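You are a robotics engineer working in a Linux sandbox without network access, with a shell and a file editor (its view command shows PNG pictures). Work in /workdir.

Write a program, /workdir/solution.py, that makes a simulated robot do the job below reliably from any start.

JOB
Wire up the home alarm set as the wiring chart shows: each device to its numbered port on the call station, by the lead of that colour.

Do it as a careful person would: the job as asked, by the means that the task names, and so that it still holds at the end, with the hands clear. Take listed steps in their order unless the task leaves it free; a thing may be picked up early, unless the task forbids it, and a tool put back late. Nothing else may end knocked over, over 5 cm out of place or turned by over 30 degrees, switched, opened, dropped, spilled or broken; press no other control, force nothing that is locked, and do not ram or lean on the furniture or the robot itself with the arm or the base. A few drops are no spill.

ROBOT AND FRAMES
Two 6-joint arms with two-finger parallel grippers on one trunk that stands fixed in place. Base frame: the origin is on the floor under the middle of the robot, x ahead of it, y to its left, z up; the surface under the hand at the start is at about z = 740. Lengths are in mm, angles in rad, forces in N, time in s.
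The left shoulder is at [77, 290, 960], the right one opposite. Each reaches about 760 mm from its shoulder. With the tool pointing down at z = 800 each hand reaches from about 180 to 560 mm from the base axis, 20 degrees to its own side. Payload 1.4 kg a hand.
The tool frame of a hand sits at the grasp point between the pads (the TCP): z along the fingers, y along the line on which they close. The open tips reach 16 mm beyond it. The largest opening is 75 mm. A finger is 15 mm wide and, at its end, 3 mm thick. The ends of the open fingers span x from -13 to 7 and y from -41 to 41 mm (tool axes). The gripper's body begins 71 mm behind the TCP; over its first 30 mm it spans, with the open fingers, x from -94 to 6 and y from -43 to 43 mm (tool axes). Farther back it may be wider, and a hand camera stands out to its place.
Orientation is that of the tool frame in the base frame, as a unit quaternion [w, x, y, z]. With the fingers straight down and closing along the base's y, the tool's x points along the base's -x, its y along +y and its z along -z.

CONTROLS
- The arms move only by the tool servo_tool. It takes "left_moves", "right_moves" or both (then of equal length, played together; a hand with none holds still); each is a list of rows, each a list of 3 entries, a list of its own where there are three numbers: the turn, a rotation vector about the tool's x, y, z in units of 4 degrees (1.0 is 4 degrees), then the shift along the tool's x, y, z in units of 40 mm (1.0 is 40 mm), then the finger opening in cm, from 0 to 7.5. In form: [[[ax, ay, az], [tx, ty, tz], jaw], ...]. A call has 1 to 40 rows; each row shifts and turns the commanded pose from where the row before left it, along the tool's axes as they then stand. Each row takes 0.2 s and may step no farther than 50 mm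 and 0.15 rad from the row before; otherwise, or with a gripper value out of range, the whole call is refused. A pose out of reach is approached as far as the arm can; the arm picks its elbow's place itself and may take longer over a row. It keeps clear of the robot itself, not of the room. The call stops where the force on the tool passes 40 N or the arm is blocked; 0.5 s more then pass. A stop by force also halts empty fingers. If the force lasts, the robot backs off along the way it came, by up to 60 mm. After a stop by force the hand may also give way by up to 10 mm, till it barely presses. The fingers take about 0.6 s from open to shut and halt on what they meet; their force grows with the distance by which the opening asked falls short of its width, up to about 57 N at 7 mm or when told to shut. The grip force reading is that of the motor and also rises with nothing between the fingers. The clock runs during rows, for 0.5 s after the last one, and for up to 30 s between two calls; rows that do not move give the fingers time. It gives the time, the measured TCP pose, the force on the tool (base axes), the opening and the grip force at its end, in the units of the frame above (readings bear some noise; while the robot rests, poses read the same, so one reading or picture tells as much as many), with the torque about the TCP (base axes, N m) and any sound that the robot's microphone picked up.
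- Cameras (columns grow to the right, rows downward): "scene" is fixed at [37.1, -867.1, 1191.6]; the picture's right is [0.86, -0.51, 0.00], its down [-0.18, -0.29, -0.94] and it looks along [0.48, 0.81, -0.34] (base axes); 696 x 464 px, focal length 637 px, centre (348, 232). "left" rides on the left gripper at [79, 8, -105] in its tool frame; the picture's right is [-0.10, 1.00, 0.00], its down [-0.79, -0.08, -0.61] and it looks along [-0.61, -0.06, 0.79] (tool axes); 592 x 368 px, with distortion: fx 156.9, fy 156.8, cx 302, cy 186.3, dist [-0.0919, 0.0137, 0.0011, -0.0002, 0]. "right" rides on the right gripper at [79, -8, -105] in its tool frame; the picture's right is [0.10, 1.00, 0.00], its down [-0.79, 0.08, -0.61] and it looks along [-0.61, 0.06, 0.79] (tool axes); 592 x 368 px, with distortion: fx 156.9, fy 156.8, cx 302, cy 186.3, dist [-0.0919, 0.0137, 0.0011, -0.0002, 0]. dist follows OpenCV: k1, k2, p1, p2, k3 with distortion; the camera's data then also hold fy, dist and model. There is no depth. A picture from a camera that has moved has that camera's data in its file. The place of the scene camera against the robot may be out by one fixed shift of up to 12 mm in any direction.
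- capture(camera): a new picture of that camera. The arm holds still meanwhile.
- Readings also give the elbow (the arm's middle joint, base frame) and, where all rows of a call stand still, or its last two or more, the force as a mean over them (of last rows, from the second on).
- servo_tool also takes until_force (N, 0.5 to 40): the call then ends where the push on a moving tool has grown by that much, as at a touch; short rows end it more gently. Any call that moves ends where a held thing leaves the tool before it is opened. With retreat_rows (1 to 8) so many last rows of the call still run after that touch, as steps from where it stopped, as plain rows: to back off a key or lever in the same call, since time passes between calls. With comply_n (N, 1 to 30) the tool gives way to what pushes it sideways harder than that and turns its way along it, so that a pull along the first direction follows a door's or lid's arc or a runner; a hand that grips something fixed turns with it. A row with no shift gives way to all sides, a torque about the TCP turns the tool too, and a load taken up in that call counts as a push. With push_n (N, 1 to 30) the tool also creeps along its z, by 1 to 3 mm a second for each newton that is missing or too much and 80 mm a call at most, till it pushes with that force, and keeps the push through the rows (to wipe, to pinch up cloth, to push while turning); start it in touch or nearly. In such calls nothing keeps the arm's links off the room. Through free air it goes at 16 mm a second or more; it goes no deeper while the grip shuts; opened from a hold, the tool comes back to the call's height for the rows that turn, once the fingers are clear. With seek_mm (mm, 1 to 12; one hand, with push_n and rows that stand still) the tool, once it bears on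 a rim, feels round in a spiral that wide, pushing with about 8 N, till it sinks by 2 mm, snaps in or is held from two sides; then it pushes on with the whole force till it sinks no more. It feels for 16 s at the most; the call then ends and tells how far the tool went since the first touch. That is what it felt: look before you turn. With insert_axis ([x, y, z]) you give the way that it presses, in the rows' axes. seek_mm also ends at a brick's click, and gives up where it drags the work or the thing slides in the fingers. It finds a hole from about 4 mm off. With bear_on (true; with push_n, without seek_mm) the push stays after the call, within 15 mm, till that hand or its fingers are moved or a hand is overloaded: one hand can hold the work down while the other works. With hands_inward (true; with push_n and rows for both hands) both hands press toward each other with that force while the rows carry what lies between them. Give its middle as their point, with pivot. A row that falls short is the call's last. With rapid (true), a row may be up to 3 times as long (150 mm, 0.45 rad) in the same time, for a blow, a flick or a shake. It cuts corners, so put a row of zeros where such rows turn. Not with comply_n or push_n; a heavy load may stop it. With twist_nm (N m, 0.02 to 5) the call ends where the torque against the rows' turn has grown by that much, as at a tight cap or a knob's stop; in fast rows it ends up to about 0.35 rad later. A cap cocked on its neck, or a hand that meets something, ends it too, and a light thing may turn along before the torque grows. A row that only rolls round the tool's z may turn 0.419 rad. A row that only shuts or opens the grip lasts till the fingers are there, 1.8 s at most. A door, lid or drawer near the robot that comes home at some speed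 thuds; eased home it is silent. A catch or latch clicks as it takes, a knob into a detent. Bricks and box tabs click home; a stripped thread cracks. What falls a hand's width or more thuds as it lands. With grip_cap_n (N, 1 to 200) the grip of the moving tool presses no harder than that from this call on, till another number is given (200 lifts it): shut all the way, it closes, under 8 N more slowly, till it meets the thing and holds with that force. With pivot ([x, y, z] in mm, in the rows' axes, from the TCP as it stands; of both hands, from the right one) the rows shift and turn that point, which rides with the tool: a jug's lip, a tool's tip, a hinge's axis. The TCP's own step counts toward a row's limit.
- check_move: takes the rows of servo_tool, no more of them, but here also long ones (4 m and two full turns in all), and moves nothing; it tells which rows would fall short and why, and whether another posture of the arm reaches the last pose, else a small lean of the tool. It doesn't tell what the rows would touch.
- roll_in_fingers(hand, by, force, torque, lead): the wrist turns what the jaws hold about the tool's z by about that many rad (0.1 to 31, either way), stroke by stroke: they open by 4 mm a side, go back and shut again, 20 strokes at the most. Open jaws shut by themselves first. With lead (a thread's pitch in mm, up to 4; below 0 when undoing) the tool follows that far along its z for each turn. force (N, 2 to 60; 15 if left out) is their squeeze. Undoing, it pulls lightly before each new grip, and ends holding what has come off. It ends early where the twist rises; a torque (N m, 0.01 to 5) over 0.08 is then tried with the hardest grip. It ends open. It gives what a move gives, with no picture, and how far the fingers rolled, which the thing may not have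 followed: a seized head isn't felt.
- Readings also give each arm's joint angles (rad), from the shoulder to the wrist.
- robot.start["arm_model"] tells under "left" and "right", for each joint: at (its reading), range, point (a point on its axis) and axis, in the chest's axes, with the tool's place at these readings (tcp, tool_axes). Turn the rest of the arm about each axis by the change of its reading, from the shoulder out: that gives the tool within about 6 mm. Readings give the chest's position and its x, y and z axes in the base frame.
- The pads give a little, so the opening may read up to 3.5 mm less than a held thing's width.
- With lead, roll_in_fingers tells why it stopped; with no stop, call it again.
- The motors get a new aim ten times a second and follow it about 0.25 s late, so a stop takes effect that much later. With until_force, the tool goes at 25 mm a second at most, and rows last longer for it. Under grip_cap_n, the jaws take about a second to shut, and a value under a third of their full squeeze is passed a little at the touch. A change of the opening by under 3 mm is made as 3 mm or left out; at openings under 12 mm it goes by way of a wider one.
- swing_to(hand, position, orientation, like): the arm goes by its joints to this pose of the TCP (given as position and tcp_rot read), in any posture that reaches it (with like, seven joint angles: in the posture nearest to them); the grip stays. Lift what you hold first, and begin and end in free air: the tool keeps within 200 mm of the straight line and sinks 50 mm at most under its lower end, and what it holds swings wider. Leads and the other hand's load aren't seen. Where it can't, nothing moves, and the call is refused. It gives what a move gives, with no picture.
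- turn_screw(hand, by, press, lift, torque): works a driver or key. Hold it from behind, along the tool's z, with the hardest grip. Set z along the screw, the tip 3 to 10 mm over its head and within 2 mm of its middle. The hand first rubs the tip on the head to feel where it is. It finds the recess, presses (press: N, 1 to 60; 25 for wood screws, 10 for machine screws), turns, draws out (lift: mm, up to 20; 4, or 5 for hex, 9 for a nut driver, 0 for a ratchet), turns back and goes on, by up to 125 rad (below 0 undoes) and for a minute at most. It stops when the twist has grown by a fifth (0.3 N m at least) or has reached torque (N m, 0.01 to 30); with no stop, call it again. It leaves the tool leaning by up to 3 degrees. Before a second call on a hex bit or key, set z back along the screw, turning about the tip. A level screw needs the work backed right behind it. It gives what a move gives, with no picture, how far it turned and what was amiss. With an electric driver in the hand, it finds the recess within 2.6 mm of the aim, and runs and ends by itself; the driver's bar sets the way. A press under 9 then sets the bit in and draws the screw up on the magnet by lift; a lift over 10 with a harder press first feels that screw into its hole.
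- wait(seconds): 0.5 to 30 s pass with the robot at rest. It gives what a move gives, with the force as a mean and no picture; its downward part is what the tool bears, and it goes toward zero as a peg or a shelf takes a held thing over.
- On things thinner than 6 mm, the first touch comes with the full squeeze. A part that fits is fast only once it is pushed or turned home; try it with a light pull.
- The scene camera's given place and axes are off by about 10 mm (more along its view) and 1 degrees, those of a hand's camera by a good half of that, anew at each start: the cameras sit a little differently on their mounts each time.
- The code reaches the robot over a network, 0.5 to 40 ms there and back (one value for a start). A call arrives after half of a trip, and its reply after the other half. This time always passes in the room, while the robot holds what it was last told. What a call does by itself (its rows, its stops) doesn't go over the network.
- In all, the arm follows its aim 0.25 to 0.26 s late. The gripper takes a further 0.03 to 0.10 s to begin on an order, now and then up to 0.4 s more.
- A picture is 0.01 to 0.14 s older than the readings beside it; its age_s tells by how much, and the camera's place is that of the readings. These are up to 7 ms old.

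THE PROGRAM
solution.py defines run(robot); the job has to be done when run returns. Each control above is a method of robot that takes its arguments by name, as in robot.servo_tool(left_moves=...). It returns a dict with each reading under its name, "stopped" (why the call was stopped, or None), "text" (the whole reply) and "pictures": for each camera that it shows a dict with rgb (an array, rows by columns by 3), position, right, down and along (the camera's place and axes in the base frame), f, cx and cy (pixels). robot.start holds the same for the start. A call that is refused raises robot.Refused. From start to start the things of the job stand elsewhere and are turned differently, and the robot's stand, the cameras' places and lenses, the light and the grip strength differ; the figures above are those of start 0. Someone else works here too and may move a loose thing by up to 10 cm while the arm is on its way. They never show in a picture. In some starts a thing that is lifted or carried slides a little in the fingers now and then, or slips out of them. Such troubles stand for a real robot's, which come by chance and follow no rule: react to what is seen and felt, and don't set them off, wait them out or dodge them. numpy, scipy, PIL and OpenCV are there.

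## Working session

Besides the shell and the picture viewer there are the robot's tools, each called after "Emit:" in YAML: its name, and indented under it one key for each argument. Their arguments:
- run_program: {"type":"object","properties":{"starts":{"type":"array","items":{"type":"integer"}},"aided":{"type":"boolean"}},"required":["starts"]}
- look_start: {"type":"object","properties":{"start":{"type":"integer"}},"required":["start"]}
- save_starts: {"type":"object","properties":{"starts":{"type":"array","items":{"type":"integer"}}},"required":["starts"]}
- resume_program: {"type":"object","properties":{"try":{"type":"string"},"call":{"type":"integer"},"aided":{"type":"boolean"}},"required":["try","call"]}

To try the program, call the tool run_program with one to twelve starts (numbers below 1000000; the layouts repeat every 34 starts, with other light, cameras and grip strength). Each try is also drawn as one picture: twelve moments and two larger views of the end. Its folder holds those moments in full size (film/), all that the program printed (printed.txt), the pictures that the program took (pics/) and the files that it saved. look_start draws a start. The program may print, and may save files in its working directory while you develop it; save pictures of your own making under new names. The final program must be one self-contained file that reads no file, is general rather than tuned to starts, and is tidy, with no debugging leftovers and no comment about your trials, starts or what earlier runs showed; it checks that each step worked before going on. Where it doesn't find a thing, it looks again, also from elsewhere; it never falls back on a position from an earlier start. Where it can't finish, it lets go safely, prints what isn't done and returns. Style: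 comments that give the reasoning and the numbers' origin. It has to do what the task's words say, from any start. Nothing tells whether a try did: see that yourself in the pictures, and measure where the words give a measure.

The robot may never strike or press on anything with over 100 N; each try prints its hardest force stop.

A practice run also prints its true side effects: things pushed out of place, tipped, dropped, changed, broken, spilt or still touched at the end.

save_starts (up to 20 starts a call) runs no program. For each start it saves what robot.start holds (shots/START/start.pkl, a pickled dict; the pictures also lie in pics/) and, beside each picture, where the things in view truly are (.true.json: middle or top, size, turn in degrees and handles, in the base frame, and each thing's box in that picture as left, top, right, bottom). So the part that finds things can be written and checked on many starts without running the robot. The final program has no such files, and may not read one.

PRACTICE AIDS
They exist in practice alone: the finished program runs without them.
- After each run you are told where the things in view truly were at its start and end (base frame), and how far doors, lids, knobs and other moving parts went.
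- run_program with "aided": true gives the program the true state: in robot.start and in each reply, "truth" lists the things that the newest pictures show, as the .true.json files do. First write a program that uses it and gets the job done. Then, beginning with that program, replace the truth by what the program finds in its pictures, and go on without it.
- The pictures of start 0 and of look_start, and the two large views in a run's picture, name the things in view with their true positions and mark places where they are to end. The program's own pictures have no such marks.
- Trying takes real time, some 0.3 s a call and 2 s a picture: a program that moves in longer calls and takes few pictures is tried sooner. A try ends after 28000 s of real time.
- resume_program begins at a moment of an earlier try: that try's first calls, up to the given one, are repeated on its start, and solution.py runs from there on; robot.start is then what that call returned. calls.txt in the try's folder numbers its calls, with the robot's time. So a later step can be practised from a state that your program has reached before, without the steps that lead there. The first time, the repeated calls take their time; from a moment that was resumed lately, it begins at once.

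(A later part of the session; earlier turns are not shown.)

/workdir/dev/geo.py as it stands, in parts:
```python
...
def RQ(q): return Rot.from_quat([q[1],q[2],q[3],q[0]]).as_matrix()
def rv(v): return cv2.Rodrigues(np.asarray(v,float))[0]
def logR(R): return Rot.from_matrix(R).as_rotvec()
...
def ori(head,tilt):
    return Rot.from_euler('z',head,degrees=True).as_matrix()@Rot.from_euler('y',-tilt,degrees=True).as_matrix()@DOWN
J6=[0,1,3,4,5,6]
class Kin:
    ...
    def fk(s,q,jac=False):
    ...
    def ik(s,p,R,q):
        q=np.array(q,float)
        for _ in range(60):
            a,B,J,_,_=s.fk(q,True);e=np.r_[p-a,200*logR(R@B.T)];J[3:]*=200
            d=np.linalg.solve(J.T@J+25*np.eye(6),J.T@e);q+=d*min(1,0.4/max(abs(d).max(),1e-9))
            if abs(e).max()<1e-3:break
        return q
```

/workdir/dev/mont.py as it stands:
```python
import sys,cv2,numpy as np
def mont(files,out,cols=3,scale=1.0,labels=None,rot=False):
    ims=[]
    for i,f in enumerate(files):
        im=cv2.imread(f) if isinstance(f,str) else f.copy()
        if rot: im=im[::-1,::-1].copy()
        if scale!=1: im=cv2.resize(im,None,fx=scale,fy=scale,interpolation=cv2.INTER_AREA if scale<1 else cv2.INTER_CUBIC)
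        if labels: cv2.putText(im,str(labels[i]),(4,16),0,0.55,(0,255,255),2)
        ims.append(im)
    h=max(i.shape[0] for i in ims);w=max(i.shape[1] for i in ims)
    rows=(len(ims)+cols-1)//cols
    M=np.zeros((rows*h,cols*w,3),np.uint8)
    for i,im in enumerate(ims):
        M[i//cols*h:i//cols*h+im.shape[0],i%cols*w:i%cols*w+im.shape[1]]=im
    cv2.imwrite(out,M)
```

```bash
cd /workdir; cat > dev/base.py <<'E'
import numpy as np, cv2, pickle, time
from scipy.spatial.transform import Rotation as Rot
E
sed -n '/^np.set_print/,$p' dev/geo.py >> dev/base.py
cat >> dev/base.py <<'E'
def mkrows(p0,R0,poses,jaw):
    out=[]
    for p,R in poses:
        out.append([list(np.degrees(logR(R0.T@R))/4),list(R0.T@(p-p0)/40),jaw/10]);p0,R0=p,R
    return out
def line(p0,R0,p1,R1,step=30,n=None):
    r=logR(R0.T@R1)
    if n is None: n=max(1,int(np.ceil(max(np.linalg.norm(p1-p0)/step,np.linalg.norm(r)/0.12))))
    return [(p0+(p1-p0)*(i+1)/n,R0@rv(r*(i+1)/n)) for i in range(n)]
class Rig:
    def __init__(s,robot):
        s.robot=robot;st=robot.start;s.r=st
        s.cmd={h:(np.array(st[h+'_position']),RQ(st[h+'_tcp_rot'])) for h in ['left','right']}
        s.kin={h:Kin(st,h) for h in s.cmd};s.log=[];s.jaw={h:75 for h in s.cmd}
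    def q(s,h): return np.array(s.r[h+'_joint angles'])[J6]
    def pose(s,h): return np.array(s.r[h+'_position']),RQ(s.r[h+'_tcp_rot'])
    def play(s,h,poses,jaw=None,tag='',**kw):
        if jaw is not None: s.jaw[h]=jaw
        s.r=s.robot.servo_tool(**{h+'_moves':mkrows(*s.cmd[h],poses,s.jaw[h])},**kw)
        s.cmd[h]=poses[-1];s.log.append(dict(kind='move',h=h,cmd=s.cmd[h],r=s.r,tag=tag))
        if s.r['stopped']: print('stopped',tag,s.r['stopped'])
        return s.r
    def go(s,h,p,R,jaw=None,tag='',hold=0,**kw):
        L=line(*s.cmd[h],np.array(p,float),R)
        return s.play(h,L+L[-1:]*hold,jaw,tag,**kw)
    def cap(s,h,tag=''):
        c=s.robot.capture(camera=h);s.log.append(dict(kind='pic',h=h,pic=c['pictures'][h],r=s.r,truth=c.get('truth'),tag=tag,cmd=s.cmd.get(h)));return c
    def save(s): pickle.dump(dict(start=s.robot.start,log=s.log),open('log.pkl','wb'))
E
cat dev/base.py > solution.py; cat >> solution.py <<'E'
def run(robot):
    g=Rig(robot);rs=np.random.RandomState(int(abs(robot.start['left_position'][1])))
    g.cap('scene')
    D=np.array([6,20,22,45,24,17])/1000
    for h,sg in [('left',1),('right',-1)]:
        o='right' if h=='left' else 'left'
        g.go(o,[300,-sg*380,950],ori(0,20))
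        g.go(h,[330,sg*150,930],ori(0,25))
        for i in range(22):
            p=[rs.uniform(320,400),sg*rs.uniform(-60,300),rs.uniform(790,900)]
            g.go(h,p,ori(rs.uniform(-25,25)-sg*p[1]*sg/20,rs.uniform(15,38)),rs.choice([0,12,30,75]),hold=1);g.cap(h)
        g.go(h,[390,sg*100,810],ori(0,30),12)
        k=g.kin[h];q0=k.ik(*g.cmd[h],g.q(h))
        for a in [2,-2,-1.5,-1,-.5,0,.25,.5,.75,1,1.25,1.5,1.75,2,2.1,2.2,2.3,2.3,2.3,1,0,-.5,-1,-1.5]:
            g.go(h,*k.fk(q0+a*D),tag=f'stair {a}')
        for rep in (1,2,3):
            g.go(h,*k.fk(q0+3*D),tag='pre')
            P=[]
            for a in [-2,1.8,-1.6,1.4,-1.25,1.1,-1,.9,-.75,.6,0][:]: P+=line(*(P[-1] if P else g.cmd[h]),*k.fk(q0+a*D),n=2)+[k.fk(q0+a*D)]*(rep-1)
            g.play(h,P[:40],tag=f'dither {rep}')
            if P[40:]: g.play(h,P[40:],tag=f'dither {rep}')
        g.go(h,[330,sg*250,930],ori(0,25))
    g.save()
E
```

```text
(no output)
```

Emit:
run_program:
  starts: [0,6,13]
  aided: true

```text
start 0: the program crashed; ended at 64 s after 74 calls; force stops 0; side effects: none; picture: runs/005_start0/film.png
truly, at the start (base frame, mm): green lead middle [483.0, 311.0, 743.0]; green plug middle [567.0, 359.0, 746.0], turned -57.0 degrees; red lead middle [293.0, 310.0, 742.0]; red plug middle [402.0, 301.0, 746.0], turned -109.0 degrees; red plug middle [385.0, 251.0, 746.0], turned -109.0 degrees; yellow lead middle [296.0, -213.0, 742.0]; yellow plug middle [405.0, -217.0, 746.0], turned -105.0 degrees; yellow plug middle [391.0, -267.0, 746.0], turned -105.0 degrees; blue lead middle [517.0, -450.0, 743.0]; blue plug middle [618.0, -407.0, 746.0], turned -81.0 degrees; blue plug middle [626.0, -458.0, 746.0], turned -81.0 degrees
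truly, at the end (base frame, mm): green lead middle [483.0, 311.0, 743.0]; green plug middle [567.0, 359.0, 746.0], turned -57.0 degrees; red lead middle [293.0, 310.0, 742.0]; red plug middle [402.0, 301.0, 746.0], turned -109.0 degrees; red plug middle [385.0, 251.0, 746.0], turned -109.0 degrees; yellow lead middle [296.0, -213.0, 742.0]; yellow plug middle [405.0, -217.0, 746.0], turned -105.0 degrees; yellow plug middle [391.0, -267.0, 746.0], turned -105.0 degrees; blue lead middle [517.0, -450.0, 743.0]; blue plug middle [618.0, -407.0, 746.0], turned -81.0 degrees; blue plug middle [626.0, -458.0, 746.0], turned -81.0 degrees; medicine cup middle [370.0, -540.0, 760.0], turned -90.0 degrees; mist baffle middle [475.0, -530.0, 754.0], turned -90.0 degrees; air filter middle [395.0, -640.0, 754.0], turned -90.0 degrees
Traceback (most recent call last):
  File "solution.py", line 81, in run
    g.play(h,P[:40],tag=f'dither {rep}')
    ~~~~~~^^^^^^^^^^^^^^^^^^^^^^^^^^^^^^
  File "solution.py", line 52, in play
    s.r=s.robot.servo_tool(**{h+'_moves':mkrows(*s.cmd[h],poses,s.jaw[h])},**kw)
        ~~~~~~~~~~~~~~~~~~^^^^^^^^^^^^^^^^^^^^^^^^^^^^^^^^^^^^^^^^^^^^^^^^^^^^^^
Refused: row 1 steps farther than a row can; nothing moved

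start 6: the program crashed; ended at 62 s after 74 calls; force stops 0; side effects: none; picture: runs/005_start6/film.png
truly, at the start (base frame, mm): green lead middle [478.0, 435.0, 743.0]; green plug middle [585.0, 455.0, 746.0], turned -94.0 degrees; green plug middle [582.0, 403.0, 746.0], turned -94.0 degrees; red lead middle [299.0, 335.0, 742.0]; red plug middle [408.0, 346.0, 746.0], turned -98.0 degrees; red plug middle [401.0, 295.0, 746.0], turned -98.0 degrees; yellow lead middle [254.0, -273.0, 738.0]; yellow plug middle [360.0, -249.0, 746.0], turned -91.0 degrees; yellow plug middle [359.0, -301.0, 746.0], turned -91.0 degrees; blue lead middle [516.0, -317.0, 743.0]; blue plug middle [624.0, -340.0, 746.0], turned -120.0 degrees; blue plug middle [598.0, -385.0, 746.0], turned -120.0 degrees
truly, at the end (base frame, mm): green lead middle [478.0, 435.0, 743.0]; green plug middle [585.0, 455.0, 746.0], turned -94.0 degrees; green plug middle [582.0, 403.0, 746.0], turned -94.0 degrees; red lead middle [299.0, 335.0, 742.0]; red plug middle [408.0, 346.0, 746.0], turned -98.0 degrees; red plug middle [401.0, 295.0, 746.0], turned -98.0 degrees; yellow lead middle [254.0, -273.0, 738.0]; yellow plug middle [360.0, -249.0, 746.0], turned -91.0 degrees; yellow plug middle [359.0, -301.0, 746.0], turned -91.0 degrees; blue lead middle [516.0, -317.0, 743.0]; blue plug middle [624.0, -340.0, 746.0], turned -120.0 degrees; blue plug middle [598.0, -385.0, 746.0], turned -120.0 degrees; medicine cup middle [370.0, -540.0, 760.0], turned -90.0 degrees; mist baffle middle [475.0, -530.0, 754.0], turned -90.0 degrees; air filter middle [395.0, -640.0, 754.0], turned -90.0 degrees; wiring chart middle [726.0, -27.0, 873.0], turned -87.0 degrees
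Traceback (most recent call last):
  File "solution.py", line 81, in run
    g.play(h,P[:40],tag=f'dither {rep}')
    ~~~~~~^^^^^^^^^^^^^^^^^^^^^^^^^^^^^^
  File "solution.py", line 52, in play
    s.r=s.robot.servo_tool(**{h+'_moves':mkrows(*s.cmd[h],poses,s.jaw[h])},**kw)
        ~~~~~~~~~~~~~~~~~~^^^^^^^^^^^^^^^^^^^^^^^^^^^^^^^^^^^^^^^^^^^^^^^^^^^^^^
Refused: row 1 steps farther than a row can; nothing moved

start 13: the program crashed; ended at 68 s after 74 calls; force stops 0; side effects: none; picture: runs/005_start13/film.png
truly, at the start (base frame, mm): green lead middle [597.0, 399.0, 743.0]; green plug middle [694.0, 449.0, 746.0], turned -76.0 degrees; green plug middle [706.0, 398.0, 746.0], turned -76.0 degrees; red lead middle [360.0, 330.0, 743.0]; red plug middle [431.0, 413.0, 746.0], turned -54.0 degrees; red plug middle [461.0, 371.0, 746.0], turned -54.0 degrees; yellow lead middle [360.0, -291.0, 743.0]; yellow plug middle [466.0, -268.0, 746.0], turned -91.0 degrees; yellow plug middle [465.0, -319.0, 746.0], turned -91.0 degrees; blue lead middle [439.0, -357.0, 743.0]; blue plug middle [547.0, -342.0, 746.0], turned -96.0 degrees; blue plug middle [541.0, -394.0, 746.0], turned -96.0 degrees; medicine cup middle [420.0, -490.0, 760.0], turned -90.0 degrees; air filter middle [445.0, -590.0, 754.0], turned -90.0 degrees; mist baffle middle [525.0, -480.0, 754.0], turned -90.0 degrees
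truly, at the end (base frame, mm): green lead middle [597.0, 399.0, 743.0]; green plug middle [694.0, 449.0, 746.0], turned -76.0 degrees; green plug middle [706.0, 398.0, 746.0], turned -76.0 degrees; red lead middle [360.0, 330.0, 743.0]; red plug middle [431.0, 413.0, 746.0], turned -54.0 degrees; red plug middle [461.0, 371.0, 746.0], turned -54.0 degrees; yellow lead middle [360.0, -291.0, 743.0]; yellow plug middle [466.0, -268.0, 746.0], turned -91.0 degrees; yellow plug middle [465.0, -319.0, 746.0], turned -91.0 degrees; blue lead middle [439.0, -357.0, 743.0]; blue plug middle [547.0, -342.0, 746.0], turned -96.0 degrees; blue plug middle [541.0, -394.0, 746.0], turned -96.0 degrees; medicine cup middle [420.0, -490.0, 760.0], turned -90.0 degrees; air filter middle [445.0, -590.0, 754.0], turned -90.0 degrees; mist baffle middle [525.0, -480.0, 754.0], turned -90.0 degrees
Traceback (most recent call last):
  File "solution.py", line 81, in run
    g.play(h,P[:40],tag=f'dither {rep}')
    ~~~~~~^^^^^^^^^^^^^^^^^^^^^^^^^^^^^^
  File "solution.py", line 52, in play
    s.r=s.robot.servo_tool(**{h+'_moves':mkrows(*s.cmd[h],poses,s.jaw[h])},**kw)
        ~~~~~~~~~~~~~~~~~~^^^^^^^^^^^^^^^^^^^^^^^^^^^^^^^^^^^^^^^^^^^^^^^^^^^^^^
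Refused: row 1 steps farther than a row can; nothing moved
```

```bash
cd /workdir; cat dev/base.py > solution.py; cat >> solution.py <<'E'
def run(robot):
    g=Rig(robot)
    try: main(g,robot)
    finally: g.save()
def main(g,robot):
    rs=np.random.RandomState(int(abs(robot.start['left_position'][1])))
    g.cap('scene')
    D=np.array([6,20,22,45,24,17])/1000
    for h,sg in [('left',1),('right',-1)]:
        o='right' if h=='left' else 'left'
        g.go(o,[300,-sg*380,950],ori(0,20))
        g.go(h,[330,sg*150,930],ori(0,25))
        for i in range(22):
            p=[rs.uniform(320,400),sg*rs.uniform(-60,300),rs.uniform(790,900)]
            g.go(h,p,ori(rs.uniform(-25,25)-sg*p[1]*sg/20,rs.uniform(15,38)),rs.choice([0,12,30,75]),hold=1);g.cap(h)
        g.go(h,[390,sg*100,810],ori(0,30),12)
        k=g.kin[h];q0=k.ik(*g.cmd[h],g.q(h))
        for a in [2,-2,-1.5,-1,-.5,0,.25,.5,.75,1,1.25,1.5,1.75,2,2.1,2.2,2.3,2.3,2.3,1,0,-.5,-1,-1.5]:
            g.go(h,*k.fk(q0+a*D),tag=f'stair {a}')
        for rep in (1,2):
            g.go(h,*k.fk(q0+3*D),tag='pre')
            P=[]
            for a in [-2,1.8,-1.6,1.4,-1.25,1.1,-1,.9,-.75,.6,0][:]: P+=line(*(P[-1] if P else g.cmd[h]),*k.fk(q0+a*D))+[k.fk(q0+a*D)]*(rep-1)
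            g.play(h,P[:40],tag=f'dither {rep}')
            if P[40:]: g.play(h,P[40:],tag=f'dither {rep}')
        g.go(h,[330,sg*250,930],ori(0,25))
E
```

```text
(no output)
```

Emit:
run_program:
  starts: [0,6,13]
  aided: true

```text
start 0: the program ran to its end; ended at 167 s after 155 calls; force stops 0; side effects: none; picture: runs/006_start0/film.png
truly, at the start (base frame, mm): green lead middle [483.0, 311.0, 743.0]; green plug middle [567.0, 359.0, 746.0], turned -57.0 degrees; red lead middle [293.0, 310.0, 742.0]; red plug middle [402.0, 301.0, 746.0], turned -109.0 degrees; red plug middle [385.0, 251.0, 746.0], turned -109.0 degrees; yellow lead middle [296.0, -213.0, 742.0]; yellow plug middle [405.0, -217.0, 746.0], turned -105.0 degrees; yellow plug middle [391.0, -267.0, 746.0], turned -105.0 degrees; blue lead middle [517.0, -450.0, 743.0]; blue plug middle [618.0, -407.0, 746.0], turned -81.0 degrees; blue plug middle [626.0, -458.0, 746.0], turned -81.0 degrees
truly, at the end (base frame, mm): green lead middle [483.0, 311.0, 743.0]; green plug middle [567.0, 359.0, 746.0], turned -57.0 degrees; red lead middle [293.0, 310.0, 742.0]; red plug middle [402.0, 301.0, 746.0], turned -109.0 degrees; red plug middle [385.0, 251.0, 746.0], turned -109.0 degrees; yellow lead middle [296.0, -213.0, 742.0]; yellow plug middle [405.0, -217.0, 746.0], turned -105.0 degrees; yellow plug middle [391.0, -267.0, 746.0], turned -105.0 degrees; blue lead middle [517.0, -450.0, 743.0]; blue plug middle [618.0, -407.0, 746.0], turned -81.0 degrees; blue plug middle [626.0, -458.0, 746.0], turned -81.0 degrees; medicine cup middle [370.0, -540.0, 760.0], turned -90.0 degrees; mist baffle middle [475.0, -530.0, 754.0], turned -90.0 degrees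; chestnut bar middle [495.0, 680.0, 748.0], turned -2.0 degrees; wiring chart middle [732.0, -122.0, 873.0], turned -83.0 degrees; air filter middle [395.0, -640.0, 754.0], turned -90.0 degrees

start 6: the program ran to its end; ended at 170 s after 155 calls; force stops 0; side effects: none; picture: runs/006_start6/film.png
truly, at the start (base frame, mm): green lead middle [478.0, 435.0, 743.0]; green plug middle [585.0, 455.0, 746.0], turned -94.0 degrees; green plug middle [582.0, 403.0, 746.0], turned -94.0 degrees; red lead middle [299.0, 335.0, 742.0]; red plug middle [408.0, 346.0, 746.0], turned -98.0 degrees; red plug middle [401.0, 295.0, 746.0], turned -98.0 degrees; yellow lead middle [254.0, -273.0, 738.0]; yellow plug middle [360.0, -249.0, 746.0], turned -91.0 degrees; yellow plug middle [359.0, -301.0, 746.0], turned -91.0 degrees; blue lead middle [516.0, -317.0, 743.0]; blue plug middle [624.0, -340.0, 746.0], turned -120.0 degrees; blue plug middle [598.0, -385.0, 746.0], turned -120.0 degrees
truly, at the end (base frame, mm): green lead middle [478.0, 435.0, 743.0]; green plug middle [585.0, 455.0, 746.0], turned -94.0 degrees; green plug middle [582.0, 403.0, 746.0], turned -94.0 degrees; red lead middle [299.0, 335.0, 742.0]; red plug middle [408.0, 346.0, 746.0], turned -98.0 degrees; red plug middle [401.0, 295.0, 746.0], turned -98.0 degrees; yellow lead middle [254.0, -273.0, 738.0]; yellow plug middle [360.0, -249.0, 746.0], turned -91.0 degrees; yellow plug middle [359.0, -301.0, 746.0], turned -91.0 degrees; blue lead middle [516.0, -317.0, 743.0]; blue plug middle [624.0, -340.0, 746.0], turned -120.0 degrees; blue plug middle [598.0, -385.0, 746.0], turned -120.0 degrees; medicine cup middle [370.0, -540.0, 760.0], turned -90.0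 degrees; mist baffle middle [475.0, -530.0, 754.0], turned -90.0 degrees; chestnut bar middle [495.0, 680.0, 748.0], turned -2.0 degrees; air filter middle [395.0, -640.0, 754.0], turned -90.0 degrees

start 13: the program ran to its end; ended at 170 s after 155 calls; force stops 0; side effects: none; picture: runs/006_start13/film.png
truly, at the start (base frame, mm): green lead middle [597.0, 399.0, 743.0]; green plug middle [694.0, 449.0, 746.0], turned -76.0 degrees; green plug middle [706.0, 398.0, 746.0], turned -76.0 degrees; red lead middle [360.0, 330.0, 743.0]; red plug middle [431.0, 413.0, 746.0], turned -54.0 degrees; red plug middle [461.0, 371.0, 746.0], turned -54.0 degrees; yellow lead middle [360.0, -291.0, 743.0]; yellow plug middle [466.0, -268.0, 746.0], turned -91.0 degrees; yellow plug middle [465.0, -319.0, 746.0], turned -91.0 degrees; blue lead middle [439.0, -357.0, 743.0]; blue plug middle [547.0, -342.0, 746.0], turned -96.0 degrees; blue plug middle [541.0, -394.0, 746.0], turned -96.0 degrees; medicine cup middle [420.0, -490.0, 760.0], turned -90.0 degrees; air filter middle [445.0, -590.0, 754.0], turned -90.0 degrees; mist baffle middle [525.0, -480.0, 754.0], turned -90.0 degrees
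truly, at the end (base frame, mm): green lead middle [597.0, 399.0, 743.0]; green plug middle [694.0, 449.0, 746.0], turned -76.0 degrees; green plug middle [706.0, 398.0, 746.0], turned -76.0 degrees; red lead middle [360.0, 330.0, 743.0]; red plug middle [431.0, 413.0, 746.0], turned -54.0 degrees; red plug middle [461.0, 371.0, 746.0], turned -54.0 degrees; yellow lead middle [360.0, -291.0, 743.0]; yellow plug middle [466.0, -268.0, 746.0], turned -91.0 degrees; yellow plug middle [465.0, -319.0, 746.0], turned -91.0 degrees; blue lead middle [439.0, -357.0, 743.0]; blue plug middle [547.0, -342.0, 746.0], turned -96.0 degrees; blue plug middle [541.0, -394.0, 746.0], turned -96.0 degrees; medicine cup middle [420.0, -490.0, 760.0], turned -90.0 degrees; mist baffle middle [525.0, -480.0, 754.0], turned -90.0 degrees; air filter middle [445.0, -590.0, 754.0], turned -90.0 degrees
```

```bash
cd /workdir; python3 -c "
import sys;sys.path.insert(0,'dev')
from geo import *
for n in (0,6):
  D=pickle.load(open(f'runs/006_start{n}/log.pkl','rb'));s=D['start']
  for h in ['left','right']:
    k=Kin(s,h);q0=None;T=[];last=None
    for e in D['log']:
        if e['kind']!='move' or e['h']!=h: continue
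        r=e['r'];q=np.array(r[h+'_joint angles'])[J6]
        qc=k.ik(*e['cmd'],q);qr=k.ik(np.array(r[h+'_position']),RQ(r[h+'_tcp_rot']),q)
        if e['tag']:
            if q0 is None:q0=qc-2*np.array([6,20,22,45,24,17])/1000
            if h=='left' and (n==0) or 'dither' in e['tag']: print(h[0],e['tag'].ljust(10),'cmd',np.round(1000*(qc-q0)),'q',np.round(1000*(qr-q0)),'lag',np.round(1000*(qc-qr)))
        elif last is not None: T.append(np.r_[qr-last,1000*(qc-qr)])
        last=qr
    T=np.array(T)
    print(n,h,[ (lambda a,b:f'+{a.mean():.0f}~{a.std():.0f} {b.mean():.0f}~{b.std():.0f}')(T[T[:,j]>.03,6+j],T[T[:,j]<-.03,6+j]) for j in range(6)])
"
```

```text
l stair 2    cmd [12. 40. 44. 90. 48. 34.] q [11. 24. 37. 67. 34. 23.] lag [ 1. 16.  7. 23. 14. 11.]
l stair -2   cmd [-12. -40. -44. -90. -48. -34.] q [ -0. -24. -22. -60. -25. -16.] lag [-12. -16. -22. -30. -23. -18.]
l stair -1.5 cmd [ -9. -30. -33. -68. -36. -25.] q [ -1. -24. -22. -62. -30. -18.] lag [ -8.  -6. -11.  -6.  -6.  -7.]
l stair -1   cmd [ -6. -20. -22. -45. -24. -17.] q [ -1. -23. -22. -61. -28. -18.] lag [-5.  3. -0. 16.  4.  1.]
l stair -0.5 cmd [ -3. -10. -11. -23. -12.  -8.] q [  1. -24. -20. -43. -24. -19.] lag [-4. 14.  9. 20. 12. 10.]
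l stair 0    cmd [-0. -0.  0. -0. -0. -0.] q [  2. -17. -19. -18. -16. -10.] lag [-2. 17. 19. 18. 16. 10.]
l stair 0.25 cmd [ 1.  5.  6. 11.  6.  4.] q [  4.  -6. -16.  -1.  -8.  -2.] lag [-2. 11. 21. 13. 14.  6.]
l stair 0.5  cmd [ 3. 10. 11. 22. 12.  8.] q [ 3. -6. -5.  6. -3. -1.] lag [-0. 16. 16. 17. 15. 10.]
l stair 0.75 cmd [ 4. 15. 17. 34. 18. 13.] q [ 3. -5.  8. 15.  1. -0.] lag [ 1. 20.  8. 19. 17. 13.]
l stair 1    cmd [ 6. 20. 22. 45. 24. 17.] q [ 5.  4.  7. 35. 12.  7.] lag [ 1. 16. 15. 10. 12. 10.]
l stair 1.25 cmd [ 7. 25. 28. 56. 30. 21.] q [ 4.  7. 10. 45. 14. 13.] lag [ 3. 18. 18. 11. 16.  8.]
l stair 1.5  cmd [ 9. 30. 33. 67. 36. 25.] q [ 5. 11. 18. 54. 26. 19.] lag [ 4. 19. 15. 14. 10.  6.]
l stair 1.75 cmd [10. 35. 39. 79. 42. 30.] q [ 4. 14. 26. 60. 26. 17.] lag [ 6. 21. 13. 19. 16. 13.]
l stair 2    cmd [12. 40. 44. 90. 48. 34.] q [ 6. 20. 30. 75. 37. 23.] lag [ 6. 20. 14. 15. 11. 11.]
l stair 2.1  cmd [13. 42. 46. 94. 50. 36.] q [ 7. 25. 30. 83. 40. 30.] lag [ 6. 17. 16. 12. 10.  6.]
l stair 2.2  cmd [13. 44. 48. 99. 53. 37.] q [ 7. 27. 33. 88. 41. 31.] lag [ 6. 17. 15. 11. 12.  6.]
l stair 2.3  cmd [ 14.  46.  51. 103.  55.  39.] q [ 7. 28. 42. 91. 40. 34.] lag [ 7. 18.  9. 12. 15.  5.]
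l stair 2.3  cmd [ 14.  46.  51. 103.  55.  39.] q [ 8. 27. 45. 95. 41. 35.] lag [ 6. 19.  6.  8. 14.  4.]
l stair 2.3  cmd [ 14.  46.  51. 103.  55.  39.] q [ 8. 27. 45. 95. 41. 35.] lag [ 6. 19.  6.  8. 14.  4.]
l stair 1    cmd [ 6. 20. 22. 45. 24. 17.] q [ 6. 27. 42. 70. 37. 32.] lag [ -0.  -7. -20. -25. -13. -15.]
l stair 0    cmd [ 0.  0. -0.  0.  0.  0.] q [ 5. 21. 26. 28. 22. 19.] lag [ -5. -21. -26. -28. -22. -19.]
l stair -0.5 cmd [ -3. -10. -11. -23. -12.  -9.] q [ 3. 12. 13.  2.  7.  9.] lag [ -6. -22. -24. -25. -19. -18.]
l stair -1   cmd [ -6. -20. -22. -45. -24. -17.] q [  2.   7.  -5. -18.  -4.  -1.] lag [ -8. -27. -17. -27. -20. -16.]
l stair -1.5 cmd [ -9. -30. -33. -68. -36. -26.] q [  1.   0. -15. -43. -15.  -9.] lag [-10. -30. -18. -25. -21. -17.]
l pre        cmd [ 18.  60.  66. 135.  72.  51.] q [  9.  42.  57. 120.  51.  34.] lag [ 9. 18.  9. 15. 21. 17.]
l dither 1   cmd [-0.  0. -0.  0. -0.  0.] q [ 6. -2. 13. -1.  5.  2.] lag [ -6.   2. -13.   1.  -5.  -2.]
l pre        cmd [ 18.  60.  66. 135.  72.  51.] q [ 14.  44.  60. 115.  54.  39.] lag [ 4. 16.  6. 20. 18. 12.]
l dither 2   cmd [ 4. 12. 13. 27. 14. 10.] q [ 5.  4.  5. 12.  6.  4.] lag [-1.  8.  8. 15.  9.  6.]
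l dither 2   cmd [ 0.  0. -0.  0.  0.  0.] q [ 3.  4.  5. 12.  5.  5.] lag [ -3.  -4.  -5. -12.  -5.  -5.]
0 left ['+5~3 -8~5', '+22~4 -13~14', '+6~14 -24~5', '+22~6 -20~17', '+18~5 -22~5', '+18~4 -20~7']
r dither 1   cmd [-0.  0. -0.  0. -0.  0.] q [-0.  7.  3. -5.  1. -2.] lag [ 0. -7. -3.  5. -1.  2.]
r dither 2   cmd [ 4. 12. 13. 27. 14. 10.] q [ 1.  1.  6.  2.  3. -0.] lag [ 3. 11.  7. 25. 11. 11.]
r dither 2   cmd [ 0.  0. -0.  0.  0.  0.] q [-2. -0.  8.  3.  5.  1.] lag [ 2.  0. -8. -3. -5. -1.]
0 right ['+5~3 -8~3', '+17~6 -13~16', '+8~12 -23~8', '+24~8 -11~13', '+14~7 -18~2', '+20~6 -24~5']
l dither 1   cmd [ 0.  0. -0.  0.  0.  0.] q [-0.  2. -1.  7. -2. -5.] lag [ 0. -2.  1. -7.  2.  5.]
l dither 2   cmd [ 4. 12. 13. 27. 14. 10.] q [-1. -0.  5. 14. -5. -6.] lag [ 5. 12.  8. 13. 19. 16.]
l dither 2   cmd [ 0.  0. -0.  0.  0.  0.] q [-2. -1.  7. 15. -7. -7.] lag [  2.   1.  -7. -15.   7.   7.]
6 left ['+7~3 -4~3', '+17~2 -16~13', '+15~8 -20~4', '+19~7 -17~15', '+23~6 -16~3', '+21~9 -19~5']
r dither 1   cmd [ 0.  0. -0.  0.  0.  0.] q [-2. -3.  9. -5. -2. -1.] lag [ 2.  3. -9.  5.  2.  1.]
r dither 2   cmd [ 4. 12. 13. 27. 14. 10.] q [4. 1. 8. 4. 1. 2.] lag [-1. 11.  5. 23. 14.  8.]
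r dither 2   cmd [ 0.  0. -0.  0.  0.  0.] q [ 2. -1.  8.  6.  2.  1.] lag [-2.  1. -8. -6. -2. -1.]
6 right ['+0~3 -5~3', '+20~4 -14~8', '+6~12 -22~8', '+27~8 -16~11', '+15~7 -20~3', '+21~7 -24~4']
```

```bash
cd /workdir; cat >> dev/geo.py <<'E'
def campose(p): return np.array(p['position'],float),Rot.from_matrix(np.array([p['right'],p['down'],p['along']]).T).as_matrix()
def proj(p,X):
    "camera-frame points to pixels"
    z=np.maximum(X[...,2],1e-3);x=X[...,0]/z;y=X[...,1]/z
    k1,k2,p1,p2,k3=p.get('dist',[0]*5);r=x*x+y*y;a=1+r*(k1+r*(k2+r*k3))
    return np.stack([p['f']*(x*a+2*p1*x*y+p2*(r+2*x*x))+p['cx'],p.get('fy',p['f'])*(y*a+p1*(r+2*y*y)+2*p2*x*y)+p['cy']],-1)
def rect(p,c,R,u,v,d=0):
    "board frame: x into the faces, y left, z up from the table"
    Y,Z=np.meshgrid(u,v);X=np.stack([np.full_like(Y,d),Y,Z],-1)
    m=proj(p,(X-c)@R).astype(np.float32)
    return cv2.remap(p['rgb'],m[...,0],m[...,1],cv2.INTER_CUBIC)
def loadpics(f):
    D=pickle.load(open(f,'rb'));return D['start'],[e for e in D['log'] if e['kind']=='pic']
E
python3 -c "
import sys;sys.path.insert(0,'dev')
from geo import *
from mont import *
s,P=loadpics('runs/006_start6/log.pkl')
ims=[]
for e in P[1:45:3]:
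    c,R=campose(e['pic']);ims.append(rect(e['pic'],c-[478,0,740],R,np.arange(320,-320,-1.),np.arange(150,-20,-1.))[:,:,::-1])
mont(ims,'view/m0.png',3,labels=range(1,45,3))
"
```

```text
(no output)
```

View /workdir/view/m0.png

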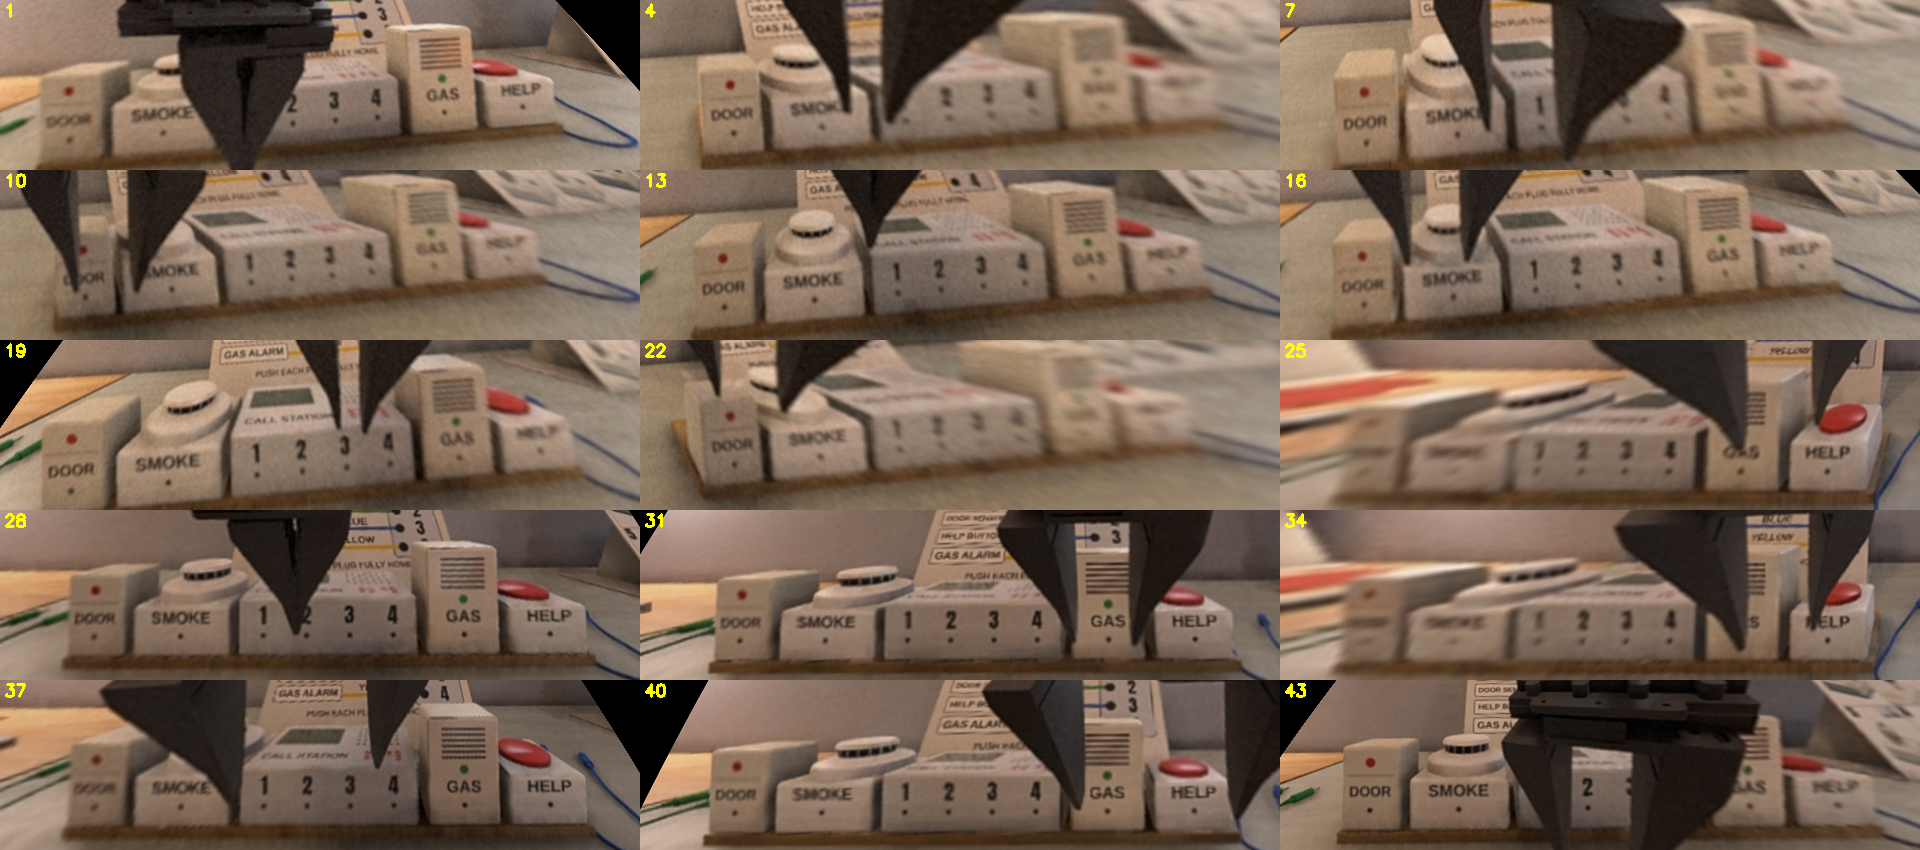

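```bash
cd /workdir; cat > dev/boot.py <<'E'
import sys;sys.path.insert(0,'dev')
from geo import *
from mont import *
from PIL import Image,ImageDraw,ImageFont
from scipy.optimize import least_squares
# initial marks (u left, v up): name, u, v, w, h
M=[('o',231,33,4.5,4.5),('o',147,33,4.5,4.5),('o',65,33,4.5,4.5),('o',21.7,33,4.5,4.5),('o',-21.7,33,4.5,4.5),('o',-65,33,4.5,4.5),('o',-136,33,4.5,4.5),('o',-221,33,4.5,4.5),
('1',65,52,9,17),('2',21.7,52,10,17),('3',-21.7,52,10,17),('4',-65,52,10,17),('DOOR',232,51,42,11),('SMOKE',147,51,58,11),('GAS',-136,52,32,11),('HELP',-221,51,45,11),('o',231,80,8,8),('o',-136,69,8,8)]
font=ImageFont.load_default(100)
def glyph(t):
    im=Image.new('L',(600,200),0);ImageDraw.Draw(im).text((20,20),t,font=font,fill=255,stroke_width=3,stroke_fill=255)
    return np.array(im.crop(im.getbbox()),np.float32)/255
def ink(M,u,v):
    s=abs(u[1]-u[0]);out=np.zeros((len(v),len(u)),np.float32);U,V=np.meshgrid(u,v)
    for t,a,b,w,h in M:
        if t=='o': out+=np.clip((w/2-np.hypot(U-a,V-b))/s+.5,0,1)
        else:
            g=glyph(t);g=cv2.GaussianBlur(g,(0,0),sigmaX=.4*s*g.shape[1]/w,sigmaY=.4*s*g.shape[0]/h)
            out+=cv2.remap(g,(((a-U)/w+.5)*g.shape[1]-.5).astype(np.float32),(((b-V)/h+.5)*g.shape[0]-.5).astype(np.float32),1)
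    return out
def gray(p): return p['rgb'].astype(np.float32).mean(2)
def warp(p,im,c,R,u,v):
    Y,Z=np.meshgrid(u,v);X=np.stack([0*Y,Y,Z],-1);m=proj(p,(X-c)@R).astype(np.float32)
    return cv2.remap(im,m[...,0],m[...,1],cv2.INTER_CUBIC)
def dark(p):
    g=cv2.GaussianBlur(gray(p),(0,0),.6);cl=cv2.morphologyEx(g,cv2.MORPH_CLOSE,np.ones((7,7)))
    return 1-g/np.maximum(cl,1), cl
def match(p,c,R,M,rad,T):
    g=gray(p);_,cl=dark(p);occ=cv2.dilate((cl<62).astype(np.uint8),np.ones((3,3))).astype(np.float32)
    out=[]
    for i,(t,a,b,w,h) in enumerate(M):
        X=np.array([[0,a,b],[0,a+1,b],[0,a,b+1]]);Xc=(X-c)@R
        if Xc[0,2]<30 or np.hypot(*Xc[0,:2])/Xc[0,2]>2: continue
        m=proj(p,Xc)
        if not(8<m[0,0]<584 and 8<m[0,1]<360):continue
        su,sv=1/np.linalg.norm(m[1]-m[0]),1/np.linalg.norm(m[2]-m[0])
        if su>(3 if t=='o' else 4):continue
        hw,hh=int(w/2+4),int(h/2+4)
        u=a+np.arange(hw+rad,-hw-rad-1,-1.);v=b+np.arange(hh+rad,-hh-rad-1,-1.)
        key=(t,w,h)
        if key not in T: T[key]=ink([(t,0,0,w,h)],np.arange(hw,-hw-1,-1.),np.arange(hh,-hh-1,-1.))
        tp=cv2.GaussianBlur(T[key],(0,0),sigmaX=.9*su,sigmaY=.9*sv)
        sc=cv2.matchTemplate(-warp(p,g,c,R,u,v),tp,cv2.TM_CCOEFF_NORMED)
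        y,x=np.unravel_index(sc.argmax(),sc.shape)
        if sc[y,x]<.6 or min(x,y)==0 or max(x,y)==2*rad:continue
        if warp(p,occ,c,R,u,v)[y:y+2*hh+1,x:x+2*hw+1].max()>.5:continue
        f=lambda l,m,r:.5*(l-r)/(l-2*m+r)
        X=np.array([0,a+rad-x-f(*sc[y,x-1:x+2]),b+rad-y-f(*sc[y-1:y+2,x])])
        out.append((i,proj(p,(X-c)@R),sc[y,x]))
    return out
def fit(p,c,R,c0,R0,M,obs,sp=30,sr=.1):
    X=np.array([[0,M[i][1],M[i][2]] for i,_,_ in obs]);m=np.array([o[1] for o in obs])
    def f(x):
        Rn=rv(x[3:])@R
        return np.r_[((proj(p,(X-c-x[:3])@Rn)-m)/.3).ravel(),(c+x[:3]-c0)/sp,logR(Rn@R0.T)/sr]
    r=least_squares(f,np.zeros(6),loss='soft_l1',x_scale=[1,1,1,.005,.005,.005])
    return c+r.x[:3],rv(r.x[3:])@R,r.fun[:-6]*.3
def coarse(p,c0,R0,M):
    d,cl=dark(p);d=cv2.GaussianBlur(d*(cv2.erode(cl,np.ones((5,5)))>62),(0,0),1.2)
    u=np.arange(275,-275,-2.);v=np.arange(90,18,-2.);T=cv2.GaussianBlur(ink(M,u,v),(0,0),1.2);best=(0,)
    for dx in (-24,-12,0,12,24):
      for yaw in np.radians(np.arange(-9,9.1,3)):
        for roll in np.radians(np.arange(-7.5,7.6,1.5)):
            R=rv([roll,0,yaw])@R0;c=c0+[dx,0,0]
            sc=cv2.matchTemplate(warp(p,d,c,R,np.arange(335,-335,-2.),np.arange(130,-22,-2.)),T,cv2.TM_CCOEFF_NORMED)
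            y,x=np.unravel_index(sc.argmax(),sc.shape)
            if sc[y,x]>best[0]:best=(sc[y,x],c-[0,60-2*x,40-2*y],R)
    return best
if __name__=='__main__':
    V=[];T={}
    for n,org,yaw in [(6,[478,0,740],0),(0,[495,-5,740],-5),(13,[560,0,740],0)]:
        s,P=loadpics(f'runs/006_start{n}/log.pkl');B=rv([0,0,np.radians(yaw)])
        for k,e in enumerate(P[1:]):
            p=e['pic'];c0,R0=campose(p);c0=B.T@(c0-org);R0=B.T@R0
            sc,c,R=coarse(p,c0,R0,M);res=[0]
            for rad in (7,5,3,3):
                obs=match(p,c,R,M,rad,T)
                if len(obs)<5:break
                c,R,res=fit(p,c,R,c0,R0,M,obs)
            print(n,k,e['h'],round(sc,2),len(obs),np.round(np.std(res),2),np.round(c-c0,1),np.round(np.degrees(logR(R@R0.T)),1))
            if len(obs)>=8: V.append(dict(n=n,k=k,e=e,c=c,R=R,obs=obs))
    pickle.dump(V,open('dev/V.pkl','wb'))
E
time python3 dev/boot.py | awk 'NR%3==0'
```

```text
6 2 left 0.4 18 0.39 [-4.4 -3.1 -8.4] [ 3.4 -3.  -2.1]
6 5 left 0.35 17 0.36 [ 0.8 -0.3 -5.6] [ 3.1 -3.  -1.9]
6 8 left 0.43 17 0.36 [-2.2  1.4 -8.6] [ 2.9 -3.1 -2.6]
6 11 left 0.35 15 0.42 [-1.4  2.2 -1.9] [ 3.  -2.3 -2.1]
6 14 left 0.4 15 0.34 [-1.6 -2.5 -9.7] [ 3.3 -3.3 -2.6]
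6 17 left 0.35 17 0.39 [-0.5  0.1 -6. ] [ 3.3 -2.8 -2. ]
6 20 left 0.38 4 0.58 [-21.3  53.4 -28.7] [  0.8 -10.  -11.8]
6 23 right 0.4 12 0.4 [ 4.2 10.2 10.3] [-0.  -0.2  0.1]
6 26 right 0.49 11 0.33 [-1.   5.6  3.9] [ 0.4 -1.6  0. ]
6 29 right 0.33 0 0.0 [ 24. -54.  40.] [4.5 0.  6. ]
6 32 right 0.4 4 0.0 [ 24. -20.  40.] [3. 0. 3.]
6 35 right 0.4 5 0.31 [-34.4 -46.9  14.3] [ 3.1 -4.   4.2]
6 38 right 0.44 18 0.37 [ 1.  10.   6.8] [ 0.4 -1.3  0.4]
6 41 right 0.42 0 0.0 [  0. -32. -32.] [ 1.5 -0.   6. ]
0 0 left 0.36 5 0.46 [ -9.5 -95.3 -13.1] [ 6.  -6.3  6.7]
0 3 left 0.35 3 0.0 [ 24.  40. -40.] [4.5 0.  3. ]
0 6 left 0.41 0 0.0 [-24.  36. -28.] [-4.5 -0.  -9. ]
0 9 left 0.33 1 0.0 [-24. -40. -38.] [ 7.5 -0.   0. ]
0 12 left 0.42 17 0.46 [ 29.3  12.5 -12.7] [-0.4 -2.7 -7.4]
0 15 left 0.45 1 0.0 [ 24. -24.  38.] [4.5 0.  0. ]
0 18 left 0.35 2 0.0 [ 24. -30.  38.] [ 1.5  0.  -3. ]
0 21 left 0.36 4 0.91 [-53.5 -63.   -6.5] [  5.6 -10.8   0.5]
0 24 right 0.39 15 0.41 [17.1 30.2  1.1] [ 1.5 -3.1 -7.8]
0 27 right 0.49 15 0.32 [10.2 33.7  5. ] [ 1.9 -1.7 -8.2]
0 30 right 0.4 1 0.0 [24. 44. 40.] [ 4.5 -0.  -3. ]
0 33 right 0.37 2 0.0 [ 24. -56. -34.] [ 6. -0.  9.]
0 36 right 0.47 17 0.38 [20.  33.3  1. ] [ 1.8 -3.1 -8.3]
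0 39 right 0.35 0 0.0 [  0. -40. -12.] [1.5 0.  3. ]
0 42 right 0.4 18 0.38 [13.2 34.   2.5] [ 1.4 -2.7 -8.1]
13 1 left 0.32 0 0.0 [  0. -60.  14.] [-0. -0. -6.]
13 4 left 0.4 3 0.73 [ -6.8 -40.8  -4.6] [ 1.5 -3.2 -2.2]
13 7 left 0.34 7 0.59 [ 98.3  11.4 -19.5] [-0.9 -2.4 -9.2]
13 10 left 0.29 1 0.0 [  0. -54. -32.] [ 4.5 -0.   3. ]
13 13 left 0.34 0 0.0 [-24.  14. -12.] [3. 0. 3.]
13 16 left 0.34 12 0.39 [ 40.7 -49.8  -7.7] [ 1.  -2.8 -0.4]
13 19 left 0.32 3 0.0 [-24. -56.  32.] [ 3. -0.  3.]
13 22 right 0.38 16 0.34 [ 30.2 -40.5   0.1] [ 1.4 -0.3 -2.4]
13 25 right 0.42 0 0.0 [ 24. -22.  40.] [ 3. -0. -0.]
13 28 right 0.38 1 0.0 [24. 58. 38.] [4.5 0.  6. ]
13 31 right 0.39 14 0.26 [ 28.9 -47.6   0.8] [ 1.7  0.6 -1.9]
13 34 right 0.41 1 0.0 [24. -6. 40.] [ 1.5 -0.  -3. ]
13 37 right 0.39 16 0.27 [ 30.1 -46.3   2.5] [ 1.6  0.8 -1.9]
13 40 right 0.43 1 0.0 [ 24. -60.  40.] [4.5 0.  6. ]
13 43 right 0.37 1 0.0 [ 24. -26.  40.] [ 3. -0. -0.]
real	1m36.630s
user	1m36.065s
sys	0m0.378s
```

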